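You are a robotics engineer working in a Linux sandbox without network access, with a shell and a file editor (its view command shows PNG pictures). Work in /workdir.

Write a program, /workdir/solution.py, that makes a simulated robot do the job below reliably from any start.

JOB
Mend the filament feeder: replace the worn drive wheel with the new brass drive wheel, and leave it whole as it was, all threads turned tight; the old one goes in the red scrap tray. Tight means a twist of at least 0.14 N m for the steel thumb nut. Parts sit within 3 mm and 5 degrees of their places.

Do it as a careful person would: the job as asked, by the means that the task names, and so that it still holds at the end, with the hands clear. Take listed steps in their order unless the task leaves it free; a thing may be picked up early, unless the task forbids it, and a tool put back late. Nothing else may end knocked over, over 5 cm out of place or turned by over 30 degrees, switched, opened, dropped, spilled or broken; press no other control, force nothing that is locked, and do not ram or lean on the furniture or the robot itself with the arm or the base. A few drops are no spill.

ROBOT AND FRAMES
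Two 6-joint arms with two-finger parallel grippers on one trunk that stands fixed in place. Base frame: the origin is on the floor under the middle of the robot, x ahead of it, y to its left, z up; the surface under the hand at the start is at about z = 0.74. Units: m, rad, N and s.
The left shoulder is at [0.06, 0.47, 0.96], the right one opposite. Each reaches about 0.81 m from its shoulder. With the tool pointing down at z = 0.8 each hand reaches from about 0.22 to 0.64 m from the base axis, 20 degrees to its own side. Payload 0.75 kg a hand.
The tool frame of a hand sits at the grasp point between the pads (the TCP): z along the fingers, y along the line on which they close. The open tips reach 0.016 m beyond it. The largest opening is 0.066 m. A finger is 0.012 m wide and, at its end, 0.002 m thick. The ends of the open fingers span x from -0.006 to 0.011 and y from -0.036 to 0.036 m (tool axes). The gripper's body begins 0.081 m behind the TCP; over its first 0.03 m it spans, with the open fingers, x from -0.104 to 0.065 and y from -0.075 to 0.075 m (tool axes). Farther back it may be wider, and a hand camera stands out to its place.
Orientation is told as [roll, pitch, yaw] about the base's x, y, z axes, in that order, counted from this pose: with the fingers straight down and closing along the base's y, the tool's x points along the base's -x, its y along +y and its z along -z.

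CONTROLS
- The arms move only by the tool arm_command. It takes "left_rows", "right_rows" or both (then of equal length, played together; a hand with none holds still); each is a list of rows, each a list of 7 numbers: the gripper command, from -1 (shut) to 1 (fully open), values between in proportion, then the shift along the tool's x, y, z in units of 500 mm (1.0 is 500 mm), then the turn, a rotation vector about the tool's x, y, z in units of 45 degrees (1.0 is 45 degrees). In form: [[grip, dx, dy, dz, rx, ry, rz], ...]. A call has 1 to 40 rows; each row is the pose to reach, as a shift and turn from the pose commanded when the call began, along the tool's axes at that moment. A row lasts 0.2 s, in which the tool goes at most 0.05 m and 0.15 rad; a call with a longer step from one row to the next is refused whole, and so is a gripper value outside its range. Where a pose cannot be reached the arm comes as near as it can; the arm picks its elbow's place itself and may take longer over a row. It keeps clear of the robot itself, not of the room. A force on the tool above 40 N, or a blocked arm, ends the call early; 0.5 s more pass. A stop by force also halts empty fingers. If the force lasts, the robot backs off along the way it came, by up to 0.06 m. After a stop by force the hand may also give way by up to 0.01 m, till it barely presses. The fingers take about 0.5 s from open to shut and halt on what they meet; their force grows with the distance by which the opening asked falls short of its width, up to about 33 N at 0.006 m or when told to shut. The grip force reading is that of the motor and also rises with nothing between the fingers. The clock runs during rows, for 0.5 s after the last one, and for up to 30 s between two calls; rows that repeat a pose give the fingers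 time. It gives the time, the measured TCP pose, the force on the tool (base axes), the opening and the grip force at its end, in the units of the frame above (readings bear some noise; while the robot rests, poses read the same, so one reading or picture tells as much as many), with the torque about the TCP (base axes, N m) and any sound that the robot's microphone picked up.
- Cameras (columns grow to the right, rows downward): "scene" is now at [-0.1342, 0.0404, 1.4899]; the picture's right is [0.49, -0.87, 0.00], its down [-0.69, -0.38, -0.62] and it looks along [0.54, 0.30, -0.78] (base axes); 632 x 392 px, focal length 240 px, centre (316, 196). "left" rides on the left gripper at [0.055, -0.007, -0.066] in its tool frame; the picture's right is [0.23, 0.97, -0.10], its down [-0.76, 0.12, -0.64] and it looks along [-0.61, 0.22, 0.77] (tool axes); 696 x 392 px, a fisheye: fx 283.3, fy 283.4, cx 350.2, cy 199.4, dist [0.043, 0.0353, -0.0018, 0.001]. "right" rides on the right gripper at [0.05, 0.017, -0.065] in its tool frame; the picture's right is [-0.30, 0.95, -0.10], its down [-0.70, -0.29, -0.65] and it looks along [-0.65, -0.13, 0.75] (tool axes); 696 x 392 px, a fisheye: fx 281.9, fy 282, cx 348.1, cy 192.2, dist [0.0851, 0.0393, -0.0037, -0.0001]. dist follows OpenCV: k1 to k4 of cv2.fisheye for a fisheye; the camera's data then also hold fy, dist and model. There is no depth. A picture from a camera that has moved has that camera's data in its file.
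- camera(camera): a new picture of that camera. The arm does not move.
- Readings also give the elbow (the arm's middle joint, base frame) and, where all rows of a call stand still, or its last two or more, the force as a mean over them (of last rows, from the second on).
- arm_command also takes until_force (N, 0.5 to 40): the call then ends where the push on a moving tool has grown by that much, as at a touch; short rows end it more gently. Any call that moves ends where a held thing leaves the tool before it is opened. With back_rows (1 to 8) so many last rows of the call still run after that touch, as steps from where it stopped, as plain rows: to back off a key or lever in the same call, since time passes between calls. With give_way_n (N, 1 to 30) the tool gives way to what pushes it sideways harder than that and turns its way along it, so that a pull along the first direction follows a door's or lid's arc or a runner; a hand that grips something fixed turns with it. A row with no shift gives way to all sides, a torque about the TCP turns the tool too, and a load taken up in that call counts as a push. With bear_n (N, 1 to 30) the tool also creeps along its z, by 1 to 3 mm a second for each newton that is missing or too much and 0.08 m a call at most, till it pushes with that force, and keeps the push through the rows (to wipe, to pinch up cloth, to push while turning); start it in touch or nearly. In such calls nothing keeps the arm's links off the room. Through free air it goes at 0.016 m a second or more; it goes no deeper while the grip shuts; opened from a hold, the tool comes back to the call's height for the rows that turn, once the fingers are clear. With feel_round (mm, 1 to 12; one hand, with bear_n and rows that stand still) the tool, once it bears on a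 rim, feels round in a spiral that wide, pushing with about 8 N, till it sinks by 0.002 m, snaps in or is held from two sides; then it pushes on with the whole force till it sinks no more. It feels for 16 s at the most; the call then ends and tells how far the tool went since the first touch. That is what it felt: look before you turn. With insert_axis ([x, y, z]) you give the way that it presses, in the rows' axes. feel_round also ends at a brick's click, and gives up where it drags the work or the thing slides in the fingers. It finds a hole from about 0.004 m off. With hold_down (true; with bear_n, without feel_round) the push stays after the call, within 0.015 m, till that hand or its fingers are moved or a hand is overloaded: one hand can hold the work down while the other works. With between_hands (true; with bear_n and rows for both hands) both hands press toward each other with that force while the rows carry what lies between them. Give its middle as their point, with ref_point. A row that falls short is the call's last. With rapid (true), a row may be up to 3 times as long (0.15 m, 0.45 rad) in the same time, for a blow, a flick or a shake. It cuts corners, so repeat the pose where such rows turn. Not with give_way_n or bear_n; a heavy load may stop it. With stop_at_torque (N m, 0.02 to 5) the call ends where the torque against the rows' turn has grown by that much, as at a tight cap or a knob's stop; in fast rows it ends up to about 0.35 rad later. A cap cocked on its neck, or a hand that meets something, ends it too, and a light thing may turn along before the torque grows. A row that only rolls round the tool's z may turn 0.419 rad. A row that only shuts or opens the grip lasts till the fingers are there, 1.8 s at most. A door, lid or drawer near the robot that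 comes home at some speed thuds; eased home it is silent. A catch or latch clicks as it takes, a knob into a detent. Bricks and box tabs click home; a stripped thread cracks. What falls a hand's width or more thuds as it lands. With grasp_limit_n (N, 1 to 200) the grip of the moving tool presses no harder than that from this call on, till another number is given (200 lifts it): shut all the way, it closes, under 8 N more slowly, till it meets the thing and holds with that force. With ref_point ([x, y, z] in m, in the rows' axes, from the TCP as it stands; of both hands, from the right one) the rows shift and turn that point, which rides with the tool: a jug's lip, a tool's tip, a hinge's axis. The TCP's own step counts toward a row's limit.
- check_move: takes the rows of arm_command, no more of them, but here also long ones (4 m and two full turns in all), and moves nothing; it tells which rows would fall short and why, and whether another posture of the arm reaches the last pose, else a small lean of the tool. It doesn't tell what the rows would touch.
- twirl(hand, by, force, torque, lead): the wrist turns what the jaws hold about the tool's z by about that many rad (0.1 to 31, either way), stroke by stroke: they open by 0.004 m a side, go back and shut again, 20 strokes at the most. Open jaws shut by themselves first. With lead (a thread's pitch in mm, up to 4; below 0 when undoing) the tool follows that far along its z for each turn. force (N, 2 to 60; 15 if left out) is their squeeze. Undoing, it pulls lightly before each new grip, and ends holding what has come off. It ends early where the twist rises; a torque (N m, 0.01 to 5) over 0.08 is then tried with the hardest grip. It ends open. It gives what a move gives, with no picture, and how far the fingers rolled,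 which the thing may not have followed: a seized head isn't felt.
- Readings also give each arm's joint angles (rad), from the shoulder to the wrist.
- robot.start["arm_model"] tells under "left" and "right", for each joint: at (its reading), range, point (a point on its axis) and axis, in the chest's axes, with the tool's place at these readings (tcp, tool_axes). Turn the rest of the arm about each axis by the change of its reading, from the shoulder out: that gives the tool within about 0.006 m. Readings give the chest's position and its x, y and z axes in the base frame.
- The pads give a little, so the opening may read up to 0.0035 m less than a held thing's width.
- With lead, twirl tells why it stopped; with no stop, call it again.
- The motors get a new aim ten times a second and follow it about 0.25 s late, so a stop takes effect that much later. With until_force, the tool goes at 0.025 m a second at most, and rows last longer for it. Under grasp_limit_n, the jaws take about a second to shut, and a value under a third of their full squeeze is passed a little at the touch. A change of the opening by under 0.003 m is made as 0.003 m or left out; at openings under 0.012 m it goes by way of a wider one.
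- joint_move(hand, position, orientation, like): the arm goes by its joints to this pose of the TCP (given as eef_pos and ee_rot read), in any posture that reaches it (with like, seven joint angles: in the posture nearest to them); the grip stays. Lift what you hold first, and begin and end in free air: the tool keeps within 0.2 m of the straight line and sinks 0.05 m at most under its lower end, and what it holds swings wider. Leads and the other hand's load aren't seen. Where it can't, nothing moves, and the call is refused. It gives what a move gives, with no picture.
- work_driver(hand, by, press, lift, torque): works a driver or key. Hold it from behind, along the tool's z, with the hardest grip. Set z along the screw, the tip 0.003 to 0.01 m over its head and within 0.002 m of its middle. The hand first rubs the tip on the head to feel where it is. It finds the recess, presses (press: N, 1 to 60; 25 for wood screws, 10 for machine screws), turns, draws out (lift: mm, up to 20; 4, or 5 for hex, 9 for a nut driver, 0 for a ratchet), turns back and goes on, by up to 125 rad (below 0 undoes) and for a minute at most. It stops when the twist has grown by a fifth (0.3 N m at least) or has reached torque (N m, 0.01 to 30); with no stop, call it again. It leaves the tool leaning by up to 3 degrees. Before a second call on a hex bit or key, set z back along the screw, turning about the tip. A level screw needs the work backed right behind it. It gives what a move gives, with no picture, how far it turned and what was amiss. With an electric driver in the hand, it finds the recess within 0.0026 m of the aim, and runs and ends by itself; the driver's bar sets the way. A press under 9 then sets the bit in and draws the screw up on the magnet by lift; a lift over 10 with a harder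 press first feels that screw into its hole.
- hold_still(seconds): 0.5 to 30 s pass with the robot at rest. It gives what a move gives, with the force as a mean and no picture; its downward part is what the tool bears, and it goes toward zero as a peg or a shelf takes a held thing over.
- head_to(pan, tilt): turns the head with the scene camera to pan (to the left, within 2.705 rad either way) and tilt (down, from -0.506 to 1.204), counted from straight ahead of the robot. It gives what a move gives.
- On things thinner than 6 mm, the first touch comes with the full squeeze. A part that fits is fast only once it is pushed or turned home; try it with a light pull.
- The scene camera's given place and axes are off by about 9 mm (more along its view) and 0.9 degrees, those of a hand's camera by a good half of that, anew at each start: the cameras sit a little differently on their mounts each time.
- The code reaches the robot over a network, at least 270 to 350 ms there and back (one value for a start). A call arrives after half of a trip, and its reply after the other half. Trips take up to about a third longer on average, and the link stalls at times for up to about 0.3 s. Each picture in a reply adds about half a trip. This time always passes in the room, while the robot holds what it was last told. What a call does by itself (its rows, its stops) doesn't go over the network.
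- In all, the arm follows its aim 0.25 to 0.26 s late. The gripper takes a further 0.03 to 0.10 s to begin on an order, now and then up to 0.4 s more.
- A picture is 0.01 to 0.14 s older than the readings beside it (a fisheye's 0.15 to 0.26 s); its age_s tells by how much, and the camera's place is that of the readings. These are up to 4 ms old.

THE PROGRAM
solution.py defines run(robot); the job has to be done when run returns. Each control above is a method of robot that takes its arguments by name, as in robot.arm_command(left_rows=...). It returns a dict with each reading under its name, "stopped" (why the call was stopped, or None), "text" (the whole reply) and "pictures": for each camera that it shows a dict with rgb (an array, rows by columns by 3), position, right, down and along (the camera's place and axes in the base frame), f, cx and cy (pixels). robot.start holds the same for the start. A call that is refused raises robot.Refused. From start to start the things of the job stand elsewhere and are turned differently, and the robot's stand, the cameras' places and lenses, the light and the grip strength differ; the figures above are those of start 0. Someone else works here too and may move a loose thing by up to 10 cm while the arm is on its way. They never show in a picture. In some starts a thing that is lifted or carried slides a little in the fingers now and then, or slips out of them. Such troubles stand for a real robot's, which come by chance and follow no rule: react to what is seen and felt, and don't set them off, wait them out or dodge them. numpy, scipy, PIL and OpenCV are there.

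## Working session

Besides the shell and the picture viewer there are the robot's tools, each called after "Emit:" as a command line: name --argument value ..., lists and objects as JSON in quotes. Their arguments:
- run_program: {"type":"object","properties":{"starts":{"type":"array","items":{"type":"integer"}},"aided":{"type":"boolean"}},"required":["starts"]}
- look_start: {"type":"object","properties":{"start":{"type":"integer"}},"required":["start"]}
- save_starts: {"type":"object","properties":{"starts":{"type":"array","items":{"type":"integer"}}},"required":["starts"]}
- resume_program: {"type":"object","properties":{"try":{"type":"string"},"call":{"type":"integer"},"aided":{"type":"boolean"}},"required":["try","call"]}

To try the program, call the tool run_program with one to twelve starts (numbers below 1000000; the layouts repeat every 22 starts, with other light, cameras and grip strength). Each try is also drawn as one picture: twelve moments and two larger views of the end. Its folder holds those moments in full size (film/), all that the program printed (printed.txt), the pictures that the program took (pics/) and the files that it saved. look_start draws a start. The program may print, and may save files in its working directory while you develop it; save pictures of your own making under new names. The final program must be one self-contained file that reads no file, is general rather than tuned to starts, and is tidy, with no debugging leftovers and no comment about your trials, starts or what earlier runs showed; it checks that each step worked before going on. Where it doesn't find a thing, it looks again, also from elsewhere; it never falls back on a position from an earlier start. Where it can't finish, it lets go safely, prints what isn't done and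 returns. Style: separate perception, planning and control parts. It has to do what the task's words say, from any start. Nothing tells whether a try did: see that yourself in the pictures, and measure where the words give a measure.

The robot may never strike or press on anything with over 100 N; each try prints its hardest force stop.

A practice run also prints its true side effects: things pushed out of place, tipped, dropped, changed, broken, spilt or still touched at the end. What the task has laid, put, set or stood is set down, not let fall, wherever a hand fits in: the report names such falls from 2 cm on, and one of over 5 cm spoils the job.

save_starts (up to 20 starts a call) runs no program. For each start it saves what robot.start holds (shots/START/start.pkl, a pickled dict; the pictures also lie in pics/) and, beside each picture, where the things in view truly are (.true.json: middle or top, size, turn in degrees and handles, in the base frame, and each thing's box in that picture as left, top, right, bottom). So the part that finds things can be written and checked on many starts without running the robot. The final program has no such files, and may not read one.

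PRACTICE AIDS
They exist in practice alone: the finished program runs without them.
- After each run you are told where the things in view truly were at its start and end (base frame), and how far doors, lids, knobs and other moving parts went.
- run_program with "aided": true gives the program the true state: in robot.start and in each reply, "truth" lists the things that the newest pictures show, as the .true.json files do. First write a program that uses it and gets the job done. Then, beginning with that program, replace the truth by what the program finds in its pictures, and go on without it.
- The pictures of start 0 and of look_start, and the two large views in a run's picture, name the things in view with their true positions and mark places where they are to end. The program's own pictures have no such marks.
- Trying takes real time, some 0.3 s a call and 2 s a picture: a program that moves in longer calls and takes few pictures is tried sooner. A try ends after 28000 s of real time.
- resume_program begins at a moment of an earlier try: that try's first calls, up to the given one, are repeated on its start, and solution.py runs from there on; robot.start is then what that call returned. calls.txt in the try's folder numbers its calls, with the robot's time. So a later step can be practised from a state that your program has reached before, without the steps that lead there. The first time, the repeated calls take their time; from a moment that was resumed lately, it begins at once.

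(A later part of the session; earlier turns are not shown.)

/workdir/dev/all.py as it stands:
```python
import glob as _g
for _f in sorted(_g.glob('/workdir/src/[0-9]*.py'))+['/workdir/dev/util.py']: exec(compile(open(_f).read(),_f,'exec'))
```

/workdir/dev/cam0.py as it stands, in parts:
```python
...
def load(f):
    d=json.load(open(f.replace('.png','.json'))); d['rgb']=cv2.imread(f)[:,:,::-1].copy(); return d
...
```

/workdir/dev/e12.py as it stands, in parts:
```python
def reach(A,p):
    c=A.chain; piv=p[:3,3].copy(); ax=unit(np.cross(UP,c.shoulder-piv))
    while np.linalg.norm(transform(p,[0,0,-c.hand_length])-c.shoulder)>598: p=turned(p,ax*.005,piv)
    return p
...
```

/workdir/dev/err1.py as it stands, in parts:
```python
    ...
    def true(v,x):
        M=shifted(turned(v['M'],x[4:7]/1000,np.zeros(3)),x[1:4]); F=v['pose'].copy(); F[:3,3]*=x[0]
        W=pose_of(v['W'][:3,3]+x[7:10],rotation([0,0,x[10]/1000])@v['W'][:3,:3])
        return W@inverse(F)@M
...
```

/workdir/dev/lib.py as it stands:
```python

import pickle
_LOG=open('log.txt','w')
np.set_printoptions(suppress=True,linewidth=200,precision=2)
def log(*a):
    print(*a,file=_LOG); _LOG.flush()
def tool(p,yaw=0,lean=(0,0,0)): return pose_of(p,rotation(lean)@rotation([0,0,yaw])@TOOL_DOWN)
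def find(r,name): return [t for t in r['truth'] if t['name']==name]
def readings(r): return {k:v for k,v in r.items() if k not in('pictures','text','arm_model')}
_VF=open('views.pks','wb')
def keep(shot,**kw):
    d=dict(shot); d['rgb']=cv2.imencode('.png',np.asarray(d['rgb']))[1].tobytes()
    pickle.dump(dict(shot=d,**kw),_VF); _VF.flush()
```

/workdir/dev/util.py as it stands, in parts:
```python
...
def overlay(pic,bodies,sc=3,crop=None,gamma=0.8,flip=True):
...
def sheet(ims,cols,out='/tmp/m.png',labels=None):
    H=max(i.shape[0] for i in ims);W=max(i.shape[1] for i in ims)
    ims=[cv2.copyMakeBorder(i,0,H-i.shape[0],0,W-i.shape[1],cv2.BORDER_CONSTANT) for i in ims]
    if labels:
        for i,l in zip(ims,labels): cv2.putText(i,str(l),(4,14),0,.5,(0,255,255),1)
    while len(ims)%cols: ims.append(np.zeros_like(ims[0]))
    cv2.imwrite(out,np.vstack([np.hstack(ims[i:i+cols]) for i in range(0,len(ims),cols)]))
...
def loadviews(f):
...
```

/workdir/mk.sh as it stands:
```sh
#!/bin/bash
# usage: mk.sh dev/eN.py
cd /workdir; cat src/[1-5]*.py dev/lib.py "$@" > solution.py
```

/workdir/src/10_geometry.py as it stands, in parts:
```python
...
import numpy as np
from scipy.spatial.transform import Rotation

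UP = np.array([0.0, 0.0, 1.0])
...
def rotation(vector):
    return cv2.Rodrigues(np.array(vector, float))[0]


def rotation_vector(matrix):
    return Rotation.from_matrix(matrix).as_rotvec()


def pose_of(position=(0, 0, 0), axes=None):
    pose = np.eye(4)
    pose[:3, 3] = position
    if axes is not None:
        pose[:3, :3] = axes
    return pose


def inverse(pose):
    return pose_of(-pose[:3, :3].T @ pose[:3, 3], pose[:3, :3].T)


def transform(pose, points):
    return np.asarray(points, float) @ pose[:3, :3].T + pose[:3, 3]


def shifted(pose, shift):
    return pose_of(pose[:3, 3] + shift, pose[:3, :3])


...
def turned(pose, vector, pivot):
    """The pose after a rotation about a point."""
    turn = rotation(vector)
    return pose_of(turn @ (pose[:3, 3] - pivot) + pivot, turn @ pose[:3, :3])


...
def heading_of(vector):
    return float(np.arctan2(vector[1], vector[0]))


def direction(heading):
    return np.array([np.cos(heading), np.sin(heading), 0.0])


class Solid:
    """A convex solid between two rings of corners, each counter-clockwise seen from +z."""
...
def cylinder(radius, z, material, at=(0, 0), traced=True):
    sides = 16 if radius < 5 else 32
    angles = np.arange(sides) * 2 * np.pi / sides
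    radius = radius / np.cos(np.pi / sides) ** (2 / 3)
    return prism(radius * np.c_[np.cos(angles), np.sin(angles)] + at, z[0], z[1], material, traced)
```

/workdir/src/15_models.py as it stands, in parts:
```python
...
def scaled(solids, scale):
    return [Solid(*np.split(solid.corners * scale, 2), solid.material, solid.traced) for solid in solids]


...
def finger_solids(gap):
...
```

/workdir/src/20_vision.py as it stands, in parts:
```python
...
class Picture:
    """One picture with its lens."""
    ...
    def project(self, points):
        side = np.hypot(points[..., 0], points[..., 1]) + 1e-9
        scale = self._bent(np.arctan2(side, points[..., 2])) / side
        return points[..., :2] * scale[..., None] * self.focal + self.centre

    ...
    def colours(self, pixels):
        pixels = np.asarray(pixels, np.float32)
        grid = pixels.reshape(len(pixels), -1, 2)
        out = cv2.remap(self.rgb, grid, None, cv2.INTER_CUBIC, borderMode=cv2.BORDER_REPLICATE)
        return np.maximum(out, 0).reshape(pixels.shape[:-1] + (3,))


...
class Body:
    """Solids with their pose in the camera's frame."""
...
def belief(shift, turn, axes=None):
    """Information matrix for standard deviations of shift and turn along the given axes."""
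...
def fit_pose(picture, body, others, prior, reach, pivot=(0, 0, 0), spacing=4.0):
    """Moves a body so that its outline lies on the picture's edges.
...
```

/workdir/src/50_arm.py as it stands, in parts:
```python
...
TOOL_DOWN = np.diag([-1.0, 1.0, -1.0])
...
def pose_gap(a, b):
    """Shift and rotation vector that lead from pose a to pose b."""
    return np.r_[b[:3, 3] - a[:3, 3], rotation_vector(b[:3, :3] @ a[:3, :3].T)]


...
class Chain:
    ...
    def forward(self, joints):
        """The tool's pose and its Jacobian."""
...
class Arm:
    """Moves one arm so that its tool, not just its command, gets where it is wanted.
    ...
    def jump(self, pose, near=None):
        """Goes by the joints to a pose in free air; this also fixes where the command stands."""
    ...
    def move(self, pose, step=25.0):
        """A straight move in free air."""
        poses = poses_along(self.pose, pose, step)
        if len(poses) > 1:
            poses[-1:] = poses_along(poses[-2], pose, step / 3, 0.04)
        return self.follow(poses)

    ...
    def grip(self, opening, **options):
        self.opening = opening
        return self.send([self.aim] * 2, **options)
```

```bash
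cd /workdir; cat > src/40_calibration.py <<'E'


# ======================================================================================
# Perception: where the hand's camera sits, and where the feeder stands.
# ======================================================================================

class Sighting:
    """A pose fitted in the camera's frame, with the weights for comparing it to a prediction."""

    def __init__(self, fit, pivot, shift, turn, **notes):
        self.pose, self.pivot = fit.pose, np.array(pivot, float)
        covariance = 2 * fit.covariance + np.diag([shift ** 2] * 3 + [turn ** 2] * 3)
        self.weights = np.linalg.cholesky(np.linalg.inv(covariance)).T
        self.__dict__.update(notes)

    def misfit(self, pose):
        return self.weights @ np.r_[transform(pose, self.pivot) - transform(self.pose, self.pivot),
                                    rotation_vector(pose[:3, :3] @ self.pose[:3, :3].T)]


class Mount:
    """The pose of a hand's camera in the tool frame, found from the fingers that it sees."""

    def __init__(self, start, hand):
        axes = Rotation.from_euler("xyz", start[hand + "_ee_rot"]).as_matrix() @ TOOL_DOWN
        tool = pose_of(1000 * np.array(start[hand + "_eef_pos"]), axes)
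        self.told = self.pose = inverse(tool) @ Picture(start["pictures"][hand]).told_pose
        self.sightings = []

    def see_fingers(self, picture, gap):
        fits = [fit_pose(picture, Body(finger_solids(gap), shifted(inverse(self.told), (0, 0, depth))), [],
                         belief(8.0, 0.006), 50) for depth in range(-20, 21, 5)]
        best = max(fits, key=lambda fit: fit.support * (fit.count > 40))
        if best.support > 0.7:
            self.sightings.append(Sighting(best, (0, 0, 0), 0.4, 0.02))
            self.pose = self.changed(least_squares(self.misfit, np.zeros(6)).x)

    def changed(self, change):
        return self.told @ pose_of(change[:3], rotation(change[3:] / 1000))

    def misfit(self, change):
        fingers = inverse(self.changed(change))
        return np.concatenate([change / (5, 5, 10, 6, 6, 6)] + [seen.misfit(fingers) for seen in self.sightings])


class Site:
    """The feeder's pose and scale, found together with the arm's biases and its camera's mount."""

    PIVOT = np.array([0.0, 0.0, 70.0])

    def __init__(self, pose):
        self.pose, self.scale, self.sightings, self.doubt = pose, 0.97, [], 1.0

    def add(self, fit, arm, mount):
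        """Takes in a view of the feeder, fitted at the present scale."""
        self.sightings.append(Sighting(fit, self.scale * self.PIVOT, 0.35, 0.003, scale=self.scale, joints=arm.joints))
        lever = arm.chain.forward(arm.joints)[1][:3]

        def unpack(state):
            return state[0] / 100, pose_of(state[1:4], rotation(state[4] / 100 * UP)), state[5:11] / 1000

        def misfit(state):
            scale, pose, bias = unpack(state)
            errors = [[(scale - 0.97) / 0.05], bias / 0.04, lever @ bias / 4.0, mount.misfit(state[11:])]
            for seen in self.sightings:
                expected = inverse(arm.chain.forward(seen.joints + bias)[0] @ mount.changed(state[11:])) @ pose
                expected[:3, 3] *= seen.scale / scale
                errors.append(seen.misfit(expected))
            return np.concatenate(errors)

        change = pose_gap(np.eye(4), inverse(mount.told) @ mount.pose) * (1, 1, 1, 1000, 1000, 1000)
        state = np.r_[100 * self.scale, self.pose[:3, 3], 100 * heading_of(self.pose[:3, 0]), 1000 * arm.bias, change]
        result = least_squares(misfit, state, loss="soft_l1", f_scale=2.0, x_scale="jac", max_nfev=12)
        self.scale, self.pose, arm.bias = unpack(result.x)
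        mount.pose = mount.changed(result.x[11:])
        self.doubt = np.sqrt(np.linalg.inv(result.jac.T @ result.jac)[0, 0]) / 100
        return result
E
cat > /tmp/a.py <<'E'
exec(open('dev/all.py').read())
import time
def at(S,u,z): return [Solid(*np.split(s.corners+(u,0,z),2),s.material,s.traced) for s in S]
FULL=FRAME+at(COVER.solids[:1],0,93)+at(KNOB.solids,0,102)+[cylinder(17.3,(76,86),'white',traced=False),cylinder(9,(54,93),'worn',traced=False)]+at(NUT.solids,48,101.3)+at(NUT.solids,-48,101.3)
ims=[];OUT=[]
for f in sorted(glob.glob('runs/016_*/views.pks')):
    V=loadviews(f); s=int(f.split('start')[1].split('/')[0]); st=pickle.load(open(f'shots/{s}/start.pkl','rb'))
    class R: start=st
    arm=Arm(R,'left'); m=Mount(st,'left'); T={}
    for v in V:
        T.update({t['name']:t for t in v['truth']})
        if v['tag']=='fingers' and v['hand']=='left': m.see_fingers(Picture(v['shot']),v['gap'])
    m0=m.pose.copy()
    c=T['feeder cover']; z0=T['red scrap tray']['foot_top_z'][0]*1000; W=pose_of([c['centre'][0]*1000,c['centre'][1]*1000,z0],rotation([0,0,np.radians(c['yaw'])]))
    site=Site(W); sup=[];t=time.time()
    for v in V:
        if v['tag']!='feeder': continue
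        arm.joints=v['joints']; p=Picture(v['shot']); S=scaled(FULL,site.scale); oth=[Body(finger_solids(v['gap']),inverse(m.pose))]
        fit=fit_pose(p,Body(S,inverse(arm.pose@m.pose)@site.pose),oth,belief(10,.06),30 if len(sup)<2 else 12,site.scale*site.PIVOT)
        fit=fit_pose(p,Body(S,fit.pose),oth,belief(10,.06),4,site.scale*site.PIVOT)
        sup.append(fit.support); OUT.append(dict(s=s,shot=v['shot'],pose=fit.pose,k=site.scale,gap=v['gap'],M=m.pose))
        if len(ims)<6 and len(sup)==len(ims)+1 and s==[1,10,13,16,17,18][len(ims)]: ims.append(overlay(p,[Body(S,fit.pose)]+oth,2,(190,140,520,392)))
        r=site.add(fit,arm,m)
    rd=arm.chain.forward(arm.joints)[0]
    print(s,'k %.3f(%.3f) sd %.4f'%(site.scale,c['size'][0]/.118,site.doubt),'dW',pose_gap(W,site.pose)[:3].round(1),'b',(arm.bias*1000).round(),'err',(pose_gap(rd,arm.pose)*[1,1,1,57,57,57]).round(1),'dM',(m.pose[:3,3]-m0[:3,3]).round(1),r.x[14:].round(),'sup %.2f'%min(sup),'res',np.sqrt((r.fun[-42:].reshape(-1,6)**2).mean(0)).round(1),'t%.0f'%(time.time()-t))
sheet(ims,3); pickle.dump(OUT,open('/tmp/F.pkl','wb'))
E
sed -i 's/^from scipy.spatial.transform import Rotation/from scipy.optimize import least_squares\nfrom scipy.spatial.transform import Rotation/' src/10_geometry.py; python3 /tmp/a.py
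```

```text
1 k 0.958(0.958) sd 0.0030 dW [3.1 0.1 0.1] b [ 10.   3.  -4. -26. -12. -62.] err [ 3.  -1.9 -0.4  0.7 -1.4 -4.7] dM [-0.4 -0.5 -0.3] [4. 6. 8.] sup 0.83 res [0.6 0.3 0.8 0.8 0.6 0.6] t1
10 k 0.953(0.958) sd 0.0031 dW [ 7.  -0.8  0.6] b [-23.   4. -12.  62.  -9.  30.] err [ 4.1 -3.6  2.1 -3.2  1.3  4.2] dM [ 0.  -0.1  0.3] [-5.  3.  2.] sup 0.78 res [0.5 0.3 0.7 0.9 0.4 0.7] t1
13 k 0.937(0.932) sd 0.0028 dW [-11.6  -0.5  -0.3] b [ 36.   6.  -3. -93.  45.  -4.] err [-6.5  4.6 -1.1  5.6 -0.1 -4.3] dM [-0.3 -0.2 -0.4] [6. 4. 2.] sup 0.33 res [11.9  0.9  1.4  0.4  0.7  0.7] t1
16 k 0.977(0.983) sd 0.0029 dW [ 0.4 -0.6  1. ] b [-22.   1.  -3.  58.   5. -78.] err [-0.  -0.5  0.8 -2.7  1.5 -2. ] dM [-0.1 -0.1  0. ] [-1.  1.  1.] sup 0.82 res [0.3 0.5 0.4 0.9 0.4 0.3] t1
17 k 0.926(0.924) sd 0.0030 dW [-3.7  0.1 -2.8] b [  17.    4.    6.  -46.    4. -107.] err [-2.1  1.9 -3.6  2.5 -0.6 -8. ] dM [0.7 0.1 0.3] [-10.  -4.   0.] sup 0.84 res [0.8 1.1 0.9 0.8 0.6 0.3] t1
18 k 0.928(0.932) sd 0.0030 dW [-2.8  0.8  0.7] b [ 11.   7.  -9. -29.  20. -25.] err [-1.5  1.3 -0.9  1.9  0.  -2.5] dM [ 0.2 -0.4  0.1] [-3.  2.  2.] sup 0.83 res [1.1 1.4 0.6 0.4 0.6 0.7] t1
2 k 0.971(0.975) sd 0.0029 dW [12.8  0.4 -0. ] b [  6.   3.  -2. -26. -60.  19.] err [11.  -5.9 -0.6 -1.  -3.4  0.1] dM [-0.1 -0.3 -0.3] [5. 3. 3.] sup 0.82 res [0.2 0.9 0.4 0.6 0.6 0.6] t1
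3 k 0.951(0.949) sd 0.0032 dW [-6.9 -2.4 -2.8] b [ -5.   9.  -4.  16.  38. -97.] err [-5.9  3.9 -2.8  0.7  2.5 -4.9] dM [-0.2 -0.  -0.7] [9. 2. 2.] sup 0.81 res [0.6 0.9 1.  0.7 0.4 0.4] t1
5 k 0.989(0.992) sd 0.0029 dW [ 4.7 -0.4  0.6] b [  3.   3.  -6. -10. -17. -61.] err [ 4.6 -1.8  0.1  0.1 -1.2 -3.8] dM [-0.6  0.2 -0.5] [ 9. -0.  1.] sup 0.82 res [0.2 0.5 0.4 0.6 0.6 0.5] t1
6 k 0.931(0.932) sd 0.0030 dW [ 9.3 -1.9  1.2] b [-11.   8. -19.  29. -28. -74.] err [ 8.2 -7.2  1.8 -2.6 -0.8 -3. ] dM [-0.2  0.  -0.6] [ 9.  1. -0.] sup 0.83 res [0.4 1.5 0.5 0.6 0.8 0.3] t1
7 k 0.947(0.949) sd 0.0031 dW [ 2.   0.2 -1.2] b [ -2.  -0.   4.   4. -14.  20.] err [ 1.3 -1.3 -0.8 -0.6 -0.3  1.3] dM [ 0.2 -0.7  0.2] [-4.  5.  4.] sup 0.75 res [0.5 0.7 0.5 0.8 0.7 0.6] t1
9 k 0.931(0.932) sd 0.0032 dW [ 1.6 -1.  -1.6] b [-14.   1.   4.  40. -14.  -7.] err [ 1.1 -1.2 -1.3 -2.   0.9  1.2] dM [ 0.4 -0.4  0.3] [-5.  2.  3.] sup 0.75 res [0.3 0.5 0.7 0.8 0.5 0.3] t1
```

View /tmp/m.png

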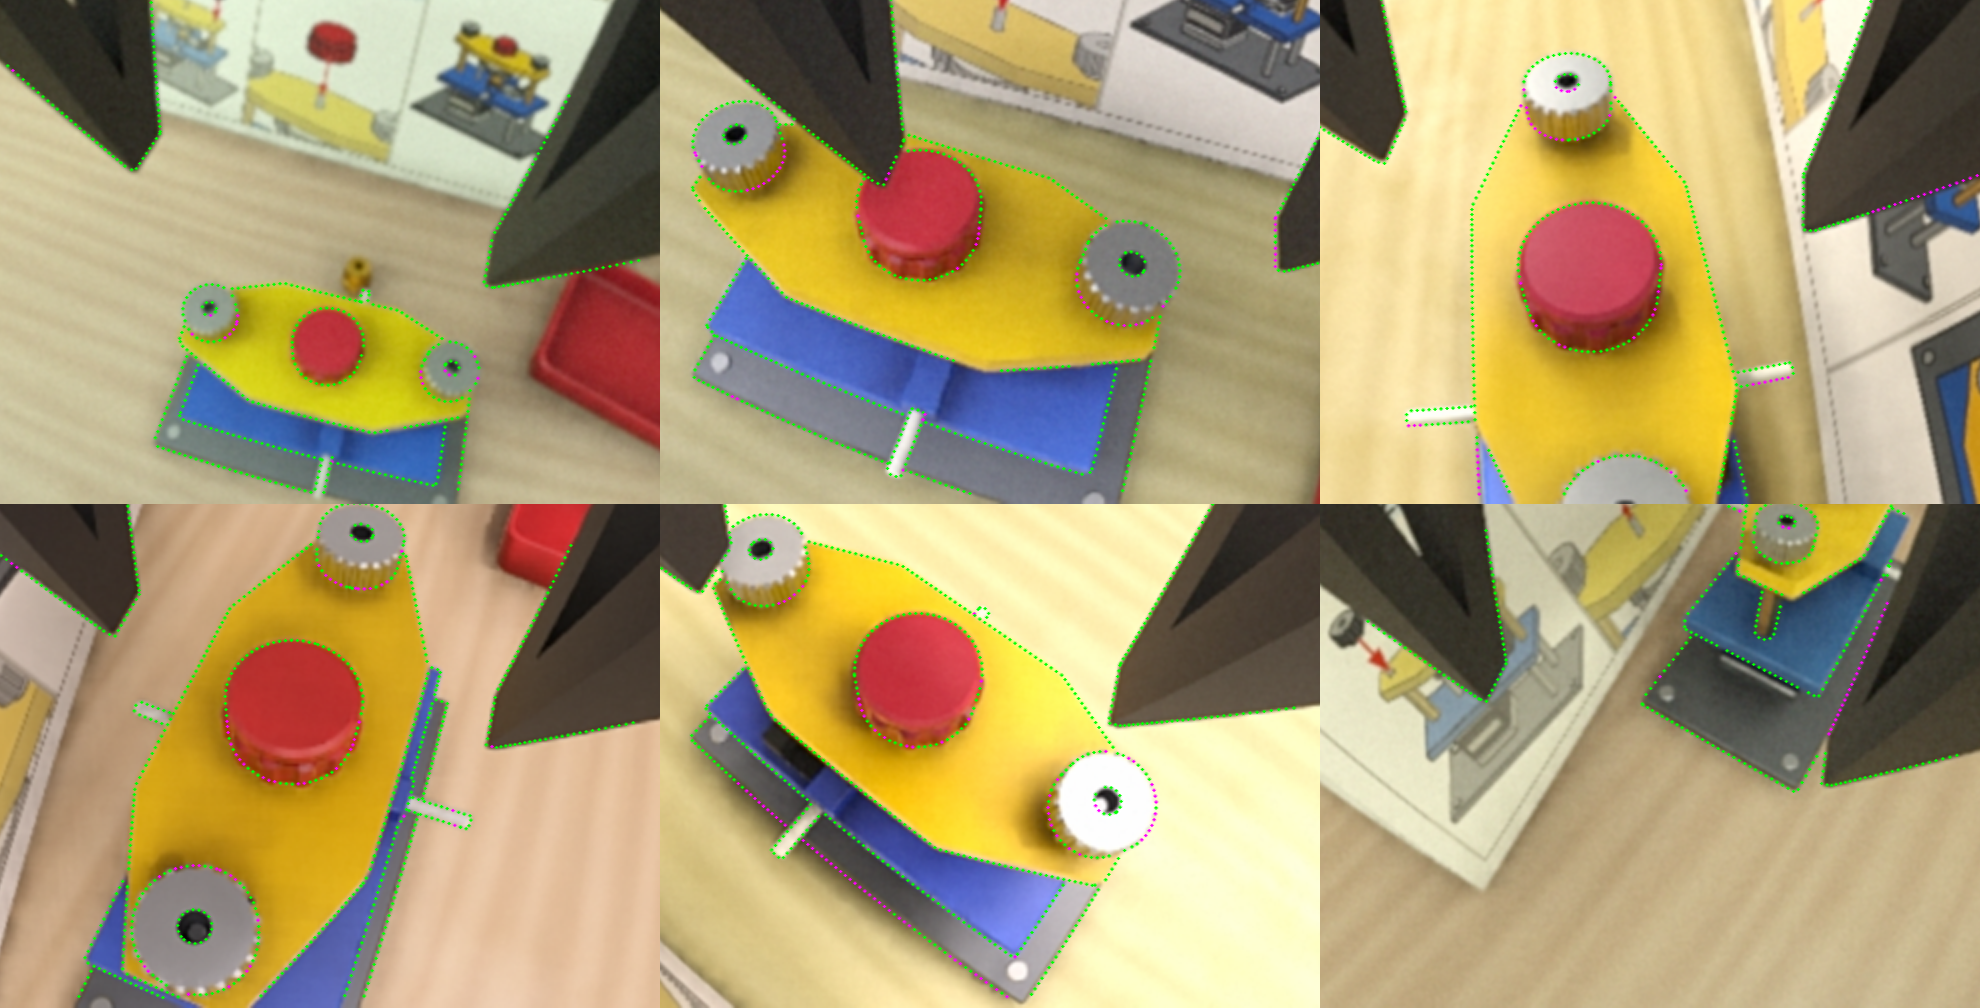

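```bash
cd /workdir; sed -n 1,4p dev/e12.py > dev/e14.py; cat >> dev/e14.py <<'E'
def run(robot):
    A={h:Arm(robot,h) for h in('left','right')}
    def snap(h,tag):
        r=robot.camera(camera=h); a=A.get(h)
        keep(r['pictures'][h],tag=tag,hand=h,truth=r.get('truth'),joints=a and a.joints,gap=a and a.gap,r=a and readings(a.reply)); return r
    for h,a in A.items():
        a.home=tool(a.chain.shoulder+[240,60,-30]); a.jump(a.home)
    a=A['left']; snap('left','fingers'); a.grip(24); snap('left','fingers'); a.grip(66)
    robot.head_to(pan=.08,tilt=.9); r=snap('scene','scene')
    T={t['name']:t for t in robot.start['truth']+r['truth']}
    c=T['feeder cover']; k=c['size'][0]/.118; W=pose_of(1000*np.array(c['centre'])-[0,0,97*k],rotation([0,0,np.radians(c['yaw'])]))
    y0=np.radians(c['yaw']+90)
    for u,v,z,yaw,p in [(-5,-30,230,0,0),(0,-10,135,0,0),(0,0,135,1.3,0),(0,0,135,-1.5,0),(0,0,135,-2.7,0),(-110,0,135,-1.55,0),(-150,0,60,-1.55,0),(-220,-30,70,-1.42,0),(-290,-50,90,-1.4,0),(-200,-50,100,-1.33,.5),(-170,-130,70,-.92,0),(-220,-180,70,-.88,0),(-80,-150,80,-.5,0),(-80,-130,90,-.55,.55),(0,-180,100,0,0),(80,-160,100,.46,0),(130,-130,100,.78,0),(0,-110,120,0,.5),(-30,-60,200,-.4,-.2)]:
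        a.move(reach(a,tool(transform(W,[u,v,z+16]),y0+yaw,direction(y0+yaw-np.pi/2)*p)),35); r=snap('left','feeder')
E
./mk.sh dev/e14.py
```

```text
(no output)
```

Emit:
run_program --starts '[2,13,17,10]' --aided true

```text
start 2: the program ran to its end; ended at 81 s after 46 calls; force stops 0; side effects: none; picture: runs/018_start2/film.png
truly, at the start (base frame, m): brass drive wheel middle [0.32, -0.109, 0.752], turned 174.0 degrees; white gear middle [0.491, 0.149, 0.823], turned -86.0 degrees; feeder cover middle [0.491, 0.149, 0.836], turned -86.0 degrees; steel thumb nut middle [0.488, 0.195, 0.846], turned -86.0 degrees; steel thumb nut middle [0.494, 0.102, 0.847], turned 133.0 degrees; red hand wheel middle [0.491, 0.149, 0.847], turned -86.0 degrees; worn drive wheel middle [0.491, 0.149, 0.804], turned -86.0 degrees; scrap top [0.39, -0.012, 0.745], turned -102.0 degrees; red scrap tray middle [0.39, -0.012, 0.754], turned -102.0 degrees; leaflet middle [0.709, 0.243, 0.864], turned -87.0 degrees
truly, at the end (base frame, m): brass drive wheel middle [0.32, -0.109, 0.752], turned 174.0 degrees; feeder cover middle [0.491, 0.149, 0.836], turned -86.0 degrees; steel thumb nut middle [0.488, 0.195, 0.846], turned -86.0 degrees; steel thumb nut middle [0.494, 0.102, 0.847], turned 133.0 degrees; red hand wheel middle [0.491, 0.149, 0.847], turned -86.0 degrees; scrap top [0.39, -0.012, 0.745], turned -102.0 degrees; red scrap tray middle [0.39, -0.012, 0.754], turned -102.0 degrees; leaflet middle [0.709, 0.243, 0.864], turned -87.0 degrees

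start 13: the program ran to its end; ended at 87 s after 46 calls; force stops 0; side effects: none; picture: runs/018_start13/film.png
truly, at the start (base frame, m): brass drive wheel middle [0.46, -0.108, 0.744], turned 159.0 degrees; feeder cover middle [0.531, 0.185, 0.825], turned -88.0 degrees; steel thumb nut middle [0.529, 0.23, 0.836], turned 24.0 degrees; steel thumb nut middle [0.532, 0.14, 0.836], turned -52.0 degrees; red hand wheel middle [0.531, 0.185, 0.836], turned -88.0 degrees; scrap top [0.591, -0.066, 0.738], turned 142.0 degrees; leaflet middle [0.708, 0.278, 0.867], turned -97.0 degrees; red scrap tray middle [0.591, -0.066, 0.747], turned 142.0 degrees
truly, at the end (base frame, m): brass drive wheel middle [0.46, -0.108, 0.744], turned 159.0 degrees; feeder cover middle [0.531, 0.185, 0.825], turned -88.0 degrees; steel thumb nut middle [0.529, 0.23, 0.836], turned 24.0 degrees; steel thumb nut middle [0.532, 0.14, 0.836], turned -52.0 degrees; red hand wheel middle [0.531, 0.185, 0.836], turned -88.0 degrees; scrap top [0.591, -0.066, 0.738], turned 142.0 degrees; leaflet middle [0.708, 0.278, 0.867], turned -97.0 degrees; red scrap tray middle [0.591, -0.066, 0.747], turned 142.0 degrees

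start 17: the program ran to its end; ended at 85 s after 46 calls; force stops 0; side effects: none; picture: runs/018_start17/film.png
truly, at the start (base frame, m): brass drive wheel middle [0.387, 0.054, 0.742], turned -7.0 degrees; feeder cover middle [0.525, 0.139, 0.822], turned -91.0 degrees; steel thumb nut middle [0.526, 0.184, 0.832], turned -91.0 degrees; steel thumb nut middle [0.524, 0.095, 0.832], turned -91.0 degrees; red hand wheel middle [0.525, 0.139, 0.833], turned -91.0 degrees; worn drive wheel middle [0.525, 0.139, 0.792], turned -91.0 degrees; scrap top [0.466, -0.153, 0.736], turned 78.0 degrees; red scrap tray middle [0.466, -0.153, 0.745], turned 78.0 degrees; leaflet middle [0.724, 0.064, 0.873], turned -90.0 degrees
truly, at the end (base frame, m): brass drive wheel middle [0.387, 0.054, 0.742], turned -7.0 degrees; feeder cover middle [0.525, 0.139, 0.822], turned -91.0 degrees; steel thumb nut middle [0.526, 0.184, 0.832], turned -91.0 degrees; steel thumb nut middle [0.524, 0.095, 0.832], turned -91.0 degrees; red hand wheel middle [0.525, 0.139, 0.833], turned -91.0 degrees; scrap top [0.466, -0.153, 0.736], turned 78.0 degrees; leaflet middle [0.724, 0.064, 0.873], turned -90.0 degrees; red scrap tray middle [0.466, -0.153, 0.745], turned 78.0 degrees

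start 10: the program ran to its end; ended at 87 s after 46 calls; force stops 0; side effects: none; picture: runs/018_start10/film.png
truly, at the start (base frame, m): brass drive wheel middle [0.44, -0.035, 0.755], turned -167.0 degrees; feeder cover middle [0.512, 0.121, 0.837], turned -86.0 degrees; steel thumb nut middle [0.509, 0.167, 0.847], turned -86.0 degrees; steel thumb nut middle [0.515, 0.075, 0.847], turned 54.0 degrees; red hand wheel middle [0.512, 0.121, 0.848], turned -86.0 degrees; worn drive wheel middle [0.512, 0.121, 0.806], turned -86.0 degrees; scrap top [0.526, -0.086, 0.748], turned 84.0 degrees; red scrap tray middle [0.526, -0.086, 0.756], turned 84.0 degrees
truly, at the end (base frame, m): brass drive wheel middle [0.44, -0.035, 0.755], turned -167.0 degrees; feeder cover middle [0.512, 0.121, 0.837], turned -86.0 degrees; steel thumb nut middle [0.509, 0.167, 0.847], turned -86.0 degrees; steel thumb nut middle [0.515, 0.075, 0.847], turned 54.0 degrees; red hand wheel middle [0.512, 0.121, 0.848], turned -86.0 degrees; scrap top [0.526, -0.086, 0.748], turned 84.0 degrees; leaflet middle [0.736, 0.109, 0.881], turned -84.0 degrees; red scrap tray middle [0.526, -0.086, 0.756], turned 84.0 degrees
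```

```bash
cd /workdir; cat >> dev/util.py <<'E'
def at(S,u,z): return [Solid(*np.split(s.corners+(u,0,z),2),s.material,s.traced) for s in S]
def full(): return FRAME+at(COVER.solids[:1],0,93)+at(KNOB.solids,0,102)+[cylinder(17.3,(76,86),'white',traced=False),cylinder(9,(54,93),'worn',traced=False)]+at(NUT.solids,48,101.3)+at(NUT.solids,-48,101.3)
E
cat > /tmp/a.py <<'E'
exec(open('dev/all.py').read())
FULL=full(); OUT={}
for f in sorted(glob.glob('runs/018_*/views.pks')):
    V=loadviews(f); s=int(f.split('start')[1].split('/')[0]); st=pickle.load(open(f'shots/{s}/start.pkl','rb'))
    class R: start=st
    arm=Arm(R,'left'); m=Mount(st,'left'); T={}
    for v in V:
        T.update({t['name']:t for t in v['truth']})
        if v['tag']=='fingers' and v['hand']=='left': m.see_fingers(Picture(v['shot']),v['gap'])
    c=T['feeder cover']; z0=T['red scrap tray']['foot_top_z'][0]*1000; W=pose_of([c['centre'][0]*1000,c['centre'][1]*1000,z0],rotation([0,0,np.radians(c['yaw'])]))
    site=Site(W); sup=[]
    for v in V:
        if v['tag']!='feeder': continue
        arm.joints=v['joints']; p=Picture(v['shot']); S=scaled(FULL,site.scale); oth=[Body(finger_solids(v['gap']),inverse(m.pose))]
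        g=inverse(arm.pose@m.pose)@site.pose
        fit=max([fit_pose(p,Body(S,g),oth,belief(10,.06),r,site.scale*site.PIVOT) for r in (50,12)],key=lambda f:f.support)
        fit=fit_pose(p,Body(S,fit.pose),oth,belief(10,.06),8,site.scale*site.PIVOT)
        sup.append(fit.support)
        if fit.support>.6: r=site.add(fit,arm,m)
    print(s,np.round(sup,2),site.scale,arm.bias*1000,pose_gap(W,site.pose)[:3],r.cost)
    OUT[s]=(W,site,m,arm.chain)
pickle.dump(OUT,open('/tmp/O.pkl','wb'))
E
python3 /tmp/a.py
cat > /tmp/b.py <<'E'
exec(open('dev/all.py').read())
OUT=pickle.load(open('/tmp/O.pkl','rb'))
def mA(ch,q,p): return ch.forward(q+p[:6]/1000)[0]
def mB(ch,q,p):
    P=ch.forward(q)[0]; return turned(P,p[:3]/1000,P[:3,3])
def mC(ch,q,p):
    return pose_of(ch.forward(q)[0][:3,3],ch.forward(q+p[:6]/1000)[0][:3,:3])
def mD(ch,q,p):
    return pose_of(ch.forward(q+p[6:12]/10000)[0][:3,3],ch.forward(q+p[:6]/1000)[0][:3,:3])
def mE(ch,q,p):
    return pose_of(ch.forward(q)[0][:3,3],ch.forward(q+np.r_[0,0,0,p[:3]]/1000)[0][:3,:3])
def mF(ch,q,p):
    P=ch.forward(q+p[3:9]/10000)[0]; return turned(P,p[:3]/1000,P[:3,3])
for s,(W,site,m,ch) in OUT.items():
    for name,f,n in (('joint',mA,6),('base',mB,3),('rot6',mC,6),('wrist3',mE,3),('rot6+pos',mD,12),('base+joint',mF,9)):
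        def res(x):
            Wp=pose_of(W[:3,3]+x[1:4],rotation(x[4]/1000*UP)@W[:3,:3]); e=[x[11:]/50,m.misfit(x[5:11])]
            for v in site.sightings:
                E=inverse(f(ch,v.joints,x[11:])@m.changed(x[5:11]))@Wp; E[:3,3]*=v.scale/(x[0]/100); e.append(v.misfit(E))
            return np.concatenate(e)
        r=least_squares(res,np.r_[site.scale*100,np.zeros(10+n)]); x=r.x
        print(s,name,'cost %.0f'%r.cost,'k %.1f'%x[0],'dW',x[1:5].round(1),'p',x[11:].round(),'Mrot',x[8:11].round())
E
python3 /tmp/b.py
```

```text
10 [0.98 0.93 0.8  0.92 0.82 0.94 0.93 0.92 0.94 0.92 0.96 0.92 0.91 0.92 0.94 0.92 0.91 0.92 0.99] 0.9492423375326847 [-20.82   5.26 -13.61  56.84  -9.12  31.96] [ 7.09 -1.    0.82] 44.335314540515455
13 [0.97 0.97 0.85 0.93 0.81 0.95 0.92 0.92 0.98 0.89 0.98 1.   0.95 0.91 0.95 0.92 0.88 0.89 0.96] 0.9306863321902681 [ 36.5    4.81   3.34 -90.39  42.09  -1.43] [-12.95  -0.35   0.04] 44.466393720104406
17 [0.96 0.92 0.81 0.94 0.84 0.96 0.96 1.   1.   0.93 0.99 1.   0.97 0.93 0.99 0.96 0.93 0.94 0.98] 0.9228346522115577 [  15.4     3.46    7.22  -41.34    4.57 -110.16] [-4.33 -0.01 -1.82] 45.664907681632265
2 [0.95 0.91 0.88 0.93 0.85 0.93 0.88 0.94 0.95 0.93 0.95 0.95 0.88 0.91 0.9  0.9  0.89 0.9  0.95] 0.9690072991053621 [  7.27   2.21   3.17 -24.26 -64.17  17.92] [11.88 -0.27 -0.25] 40.65627028941192
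10 joint cost 50 k 94.9 dW [ -0.3 -10.4   1.2 -19.8] p [ -0.   5. -14.  57.  -8.  32.] Mrot [-4.  1. -0.]
10 base cost 603 k 94.6 dW [ 1.3  2.2  0.6 28. ] p [-63.  28. 119.] Mrot [-9. -4. 30.]
10 rot6 cost 367 k 94.9 dW [ 2.5  1.7 -1.   2.3] p [-57.  -1.  -1.  63. -14.  -5.] Mrot [-6.  4.  3.]
10 wrist3 cost 506 k 94.9 dW [ 2.   1.2 -0.9 -2.3] p [ 66. -17.  47.] Mrot [-8.  8.  5.]
10 rot6+pos cost 98 k 95.0 dW [  1.4  -8.4   2.7 -16.3] p [ -12.   -4.   -4.   59.   -8.   23.    1.   13. -133.  426.  -79.   -0.] Mrot [-6.  1.  0.]
10 base+joint cost 97 k 95.0 dW [  0.7  -8.6   2.9 -11.5] p [ -11.   13.   28.    0.    8. -128.  448.  -77.   67.] Mrot [-8.  8. -4.]
13 joint cost 45 k 93.1 dW [-2.9 16.5 -0.1 28.1] p [ -0.   5.   3. -90.  42.  -1.] Mrot [3. 5. 3.]
13 base cost 1854 k 94.5 dW [ -2.2  -4.   -4.1 -50.4] p [ 114.   -9. -175.] Mrot [  1.  32. -65.]
13 rot6 cost 691 k 94.3 dW [-3.1 -3.3 -1.  -6.5] p [103.  -8.  -7. -96.  71.  67.] Mrot [ 7.  2. -1.]
13 wrist3 cost 1055 k 94.4 dW [-2.5 -2.5 -1.3  1.8] p [-109.   50.  -22.] Mrot [ 7. -7. -6.]
13 rot6+pos cost 187 k 93.4 dW [-3.3 12.3 -1.3 22.5] p [  12.    1.    1.  -93.   49.    6.   -1.   16.   85. -690.  270.   -0.] Mrot [5. 4. 2.]
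13 base+joint cost 203 k 93.2 dW [-3.9 14.5 -1.7 18.9] p [  16.   -7.  -20.    0.   47.   62. -767.  373.   26.] Mrot [ 5.  4. -2.]
17 joint cost 51 k 92.3 dW [ 0.6  7.2 -1.8  7.3] p [   0.    3.    7.  -41.    5. -110.] Mrot [-13.  -2.   2.]
17 base cost 361 k 92.6 dW [ -0.5  -1.4   0.6 -27.7] p [  48.  -17. -109.] Mrot [ -8. -32.  34.]
17 rot6 cost 181 k 92.5 dW [-0.9 -1.1  1.6 -7.1] p [ 40.   1.  -0. -47.  14. -83.] Mrot [-12.  -5.  -1.]
17 wrist3 cost 239 k 92.5 dW [-0.6 -0.8  1.6 -3.6] p [ -50.   13. -118.] Mrot [-12.  -8.  -2.]
17 rot6+pos cost 66 k 92.4 dW [ 0.2  4.9 -2.2  4.8] p [   3.    3.    3.  -44.   10. -109.   -0.   25.   88. -293.  -18.   -0.] Mrot [-12.  -4.   1.]
17 base+joint cost 146 k 92.2 dW [-0.8  5.2 -3.1 -2.7] p [  14.  -13.  -44.   -0.   55.   72. -265.   46. -360.] Mrot [ -6. -27.  36.]
2 joint cost 40 k 96.9 dW [14.1  3.  -0.4  4.1] p [  0.   2.   4. -24. -64.  18.] Mrot [4. 4. 3.]
2 base cost 2597 k 94.9 dW [ 1.4  8.6 10.1  2.7] p [-10. -75. -84.] Mrot [ 28.  57. -65.]
2 rot6 cost 728 k 95.3 dW [2.  7.1 4.3 4.7] p [  30.   19.   19.  -30. -101.   50.] Mrot [3. 4. 2.]
2 wrist3 cost 944 k 95.4 dW [2.3 7.6 5.5 9.6] p [-32. -71.  25.] Mrot [8. 1. 1.]
2 rot6+pos cost 123 k 96.6 dW [13.3  3.5  0.8  3.6] p [   4.    5.    5.  -25.  -68.   22.   -1.   40.  -11. -229. -537.   -0.] Mrot [3. 4. 3.]
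2 base+joint cost 132 k 96.8 dW [13.9  2.8  0.5  2.5] p [   1.   -3.   -5.   -0.   27.   13. -222. -612.   92.] Mrot [ 5. 11. -5.]
```

```bash
cd /workdir; cat > /tmp/a.py <<'E'
exec(open('dev/all.py').read())
def ch(c):
    r,g,b=np.log(np.asarray(c,float)+12).T; return np.array([r-g,(r+g)/2-b,(r+g+b)/3]).T
ims=[]
for f in sorted(glob.glob('runs/016_*/views.pks')):
    V=loadviews(f); v=[v for v in V if v['tag']=='scene'][0]; p=Picture(v['shot']); T={t['name']:t for t in v['truth']}
    z=T['red scrap tray']['foot_top_z'][0]*1000
    X,Y=np.meshgrid(np.arange(800,220,-2.5),np.arange(650,-450,-2.5),indexing='ij')
    o=p.colours(p.project(transform(inverse(p.told_pose),np.stack([X,Y,X*0+z],-1))))
    w=np.median(o[X<600],0); line=f'{f[9:16]} wood {w.round()} {ch(w)[:2]}'
    for n in ('brass drive wheel','red scrap tray','feeder cover','leaflet'):
        if n in T and 'box' in T[n]:
            b=T[n]['box']; c=ch(p.rgb[b[1]:b[3]+1,b[0]:b[2]+1].reshape(-1,3))-ch(w)
            if n=='leaflet': c=c[c[:,2]>np.median(c[:,2])]
            elif n=='feeder cover': k=c[:,1]-c[:,0]; c=c[k>np.percentile(k,70)]
            else: c=c[c[:,1]>np.percentile(c[:,1],70)]
            line+=f' {n[:4]} {np.median(c,0)}'
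    print(line); ims.append(np.clip(o*(np.array([170,150,110])/w),0,255).astype(np.uint8)[:,:,::-1].copy())
sheet(ims,4)
E
python3 /tmp/a.py
```

```text
Traceback (most recent call last):
  File "/tmp/a.py", line 7, in <module>
    z=T['red scrap tray']['foot_top_z'][0]*1000
      ~^^^^^^^^^^^^^^^^^^
KeyError: 'red scrap tray'
```

View /tmp/m.png

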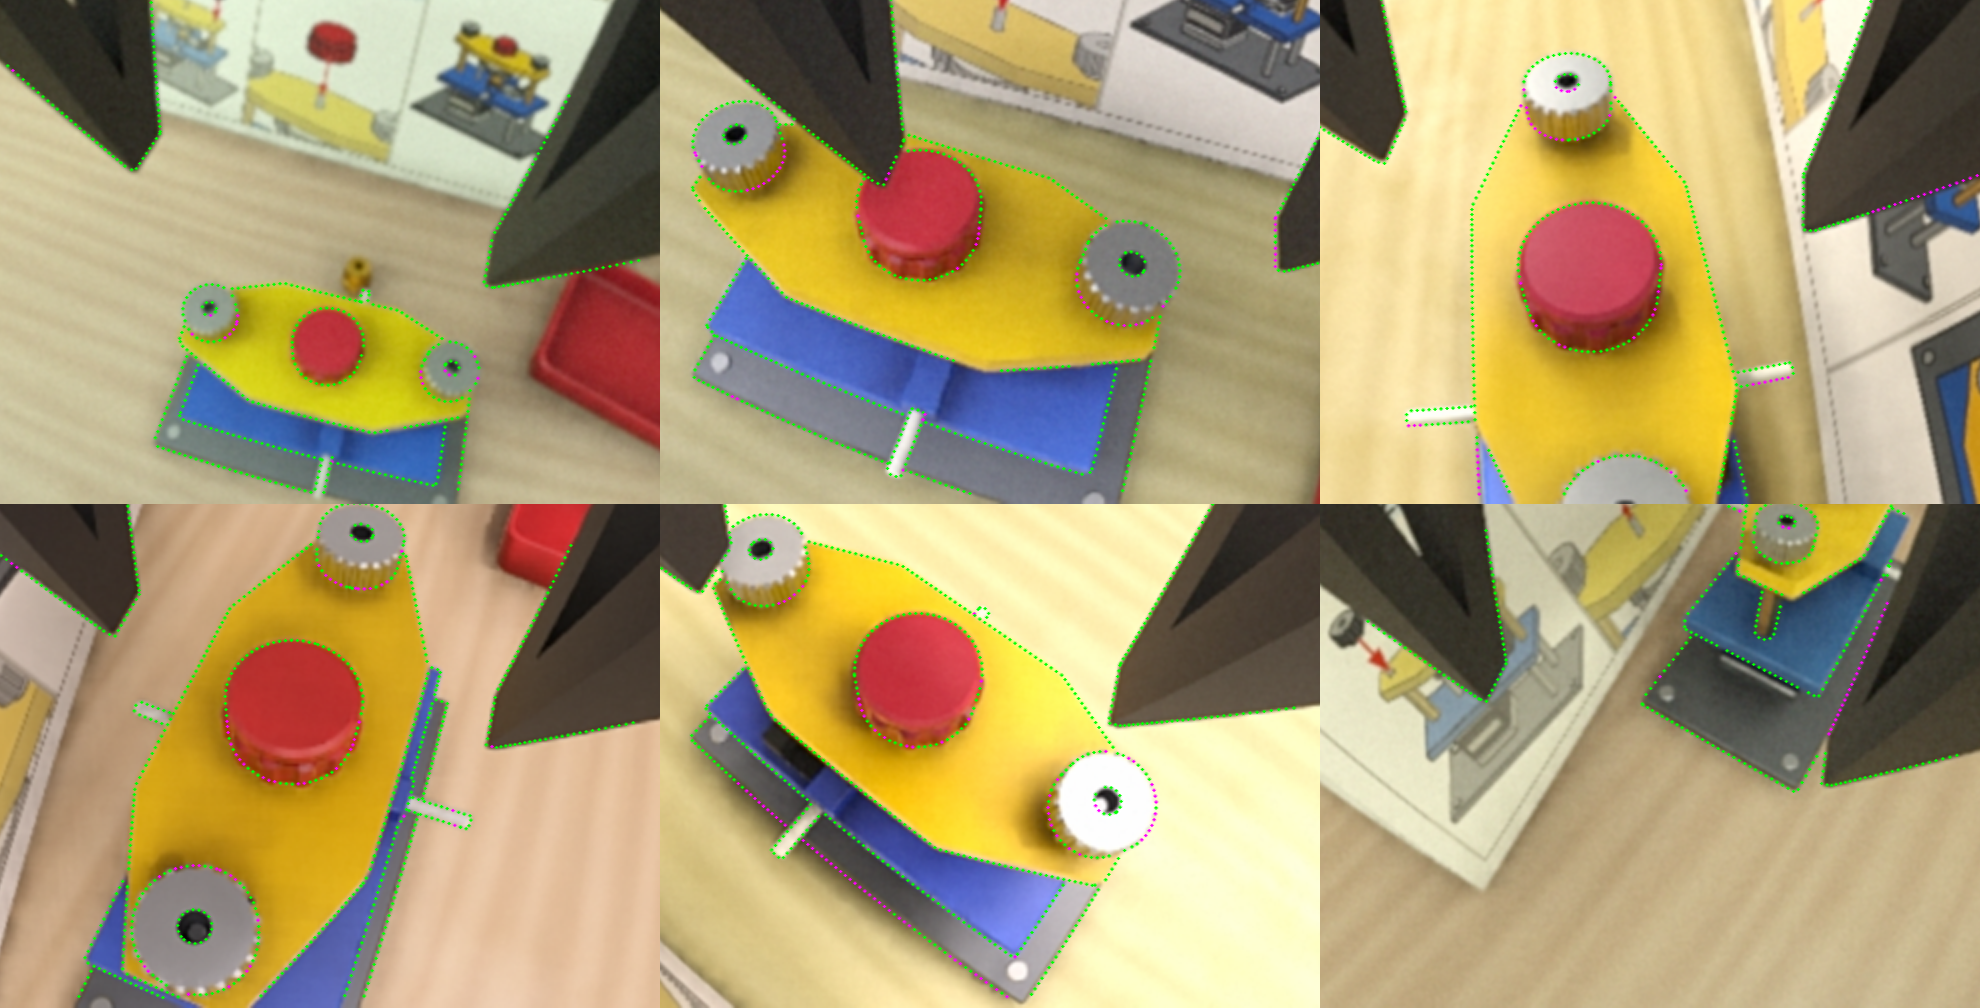

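```bash
cd /workdir; cat > /tmp/b.py <<'E'
exec(open('dev/all.py').read())
for f in sorted(glob.glob('runs/016_*/views.pks'))[:4]:
    V=loadviews(f); v=[v for v in V if v['tag']=='scene'][0]; print(v['shot']['position'],v['shot']['along'],v['shot'].get('age_s'),[(t['name'][:9],'box' in t) for t in v['truth']])
E
python3 /tmp/b.py
```

```text
[-0.12  0.01  1.49] [ 0.62  0.05 -0.78] 0.039 [('brass dri', False), ('white gea', False), ('feeder co', False), ('steel thu', False), ('steel thu', False), ('red hand ', False), ('worn driv', False), ('scrap', False)]
[-0.12  0.01  1.49] [ 0.62  0.05 -0.78] 0.136 [('brass dri', False), ('white gea', False), ('feeder co', False), ('steel thu', False), ('steel thu', False), ('red hand ', False), ('worn driv', False), ('scrap', False)]
[-0.12  0.01  1.49] [ 0.62  0.05 -0.78] 0.025 [('brass dri', False), ('feeder co', False), ('steel thu', False), ('steel thu', False), ('red hand ', False), ('scrap', False)]
[-0.12  0.01  1.49] [ 0.62  0.05 -0.78] 0.121 [('brass dri', False), ('white gea', False), ('feeder co', False), ('steel thu', False), ('steel thu', False), ('red hand ', False), ('worn driv', False), ('scrap', False)]
```

```bash
cd /workdir; cat > dev/mktruth.py <<'E'
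exec(open('dev/all.py').read())
TR={}
for f in glob.glob('shots/*/pics/*.true.json'):
    s=int(f.split('/')[1])%22
    for t in json.load(open(f))['things']: TR.setdefault(s,{})[t['name']]=t
for f in glob.glob('runs/016_*/views.pks'):
    s=int(f.split('start')[1].split('/')[0])%22
    for v in loadviews(f):
        for t in v['truth']: TR[s][t['name']]=t
json.dump(TR,open('dev/truth.json','w'))
E
python3 dev/mktruth.py; cat >> dev/util.py <<'E'
TR={int(k):v for k,v in json.load(open('/workdir/dev/truth.json')).items()}
def sno(f): return int(f.split('_start')[1].split('/')[0])
E
python3 - <<'E'
s=open('/tmp/a.py').read()
s=s.replace("T={t['name']:t for t in v['truth']}","T=TR[sno(f)]").replace("if n in T and 'box' in T[n]:","if n in T:").replace("b=T[n]['box'];","u=p.project(transform(inverse(p.told_pose),1000*np.array(T[n]['centre']))).astype(int); q=30 if n=='leaflet' else 9; b=[*(u-q),*(u+q)];").replace("else: c=c[c[:,1]>np.percentile(c[:,1],70)]","else: c=c[c[:,1]>np.percentile(c[:,1],96 if n[0]=='b' else 50)]")
open('/tmp/a.py','w').write(s)
E
python3 /tmp/a.py
```

```text
start1/ wood [204. 172. 142.] [0.16 0.26] bras [ 0.    1.88 -0.52] red  [ 1.27  0.18 -0.91] feed [ 0.    1.42 -0.4 ] leaf [-0.15 -0.18  0.3 ]
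start10 wood [160. 166. 122.] [-0.03  0.26] bras [ 0.26  0.68 -0.56] red  [ 1.48  0.21 -0.87] feed [ 0.16  1.24 -0.31] leaf [-0.02 -0.29  0.35]
start13 wood [188. 183. 113.] [0.02 0.46] bras [ 0.15  0.53 -0.63] red  [ 1.39  0.32 -0.96] feed [ 0.07  1.3  -0.4 ] leaf [-0.05 -0.45  0.4 ]
start16 wood [187. 165. 122.] [0.12 0.33] bras [ 0.17  0.59 -0.59] red  [ 1.19  0.35 -0.95] feed [ 0.09  1.07 -0.37] leaf [-0.11 -0.24  0.32]
start17 wood [186. 189. 129.] [-0.01  0.35] bras [ 0.16  0.42 -0.58] red  [ 1.24  0.12 -0.96] feed [ 0.15  1.09 -0.34] leaf [-0.02 -0.3   0.23]
start18 wood [178. 141. 114.] [0.22 0.3 ] bras [ 0.17  0.59 -0.7 ] red  [ 1.1   0.31 -0.87] feed [ 0.05  1.13 -0.18] leaf [-0.13 -0.21  0.41]
start2/ wood [170. 144. 103.] [0.16 0.38] bras [ 0.13  0.87 -0.77] red  [ 1.24  0.53 -0.9 ] feed [-0.05  1.65 -0.46] leaf [-0.18 -0.28  0.41]
start3/ wood [164. 138. 109.] [0.16 0.29] bras [ 0.23  0.67 -0.69] red  [ 1.41  0.52 -0.81] feed [ 0.07  1.59 -0.35] leaf [-0.08 -0.31  0.43]
start5/ wood [170. 132. 109.] [0.23 0.29] bras [ 0.17  0.74 -0.67] red  [ 1.32  0.3  -0.98] feed [ 0.04  1.66 -0.61] leaf [-0.16 -0.24  0.2 ]
start6/ wood [156. 151.  87.] [0.03 0.52] bras [ 0.23  0.66 -0.73] red  [ 1.5   0.16 -0.95] feed [ 0.12  1.19 -0.35] leaf [-0.06 -0.39  0.34]
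start7/ wood [167. 148. 119.] [0.11 0.26] bras [ 0.19  0.76 -0.82] red  [ 1.17  0.49 -0.85] feed [ 0.11  1.14 -0.32] leaf [-0.07 -0.26  0.33]
start9/ wood [126. 113.  80.] [0.1  0.36] bras [ 0.25  0.54 -0.76] red  [ 1.21  0.53 -0.81] feed [ 0.1   1.18 -0.17] leaf [-0.02 -0.3   0.59]
```

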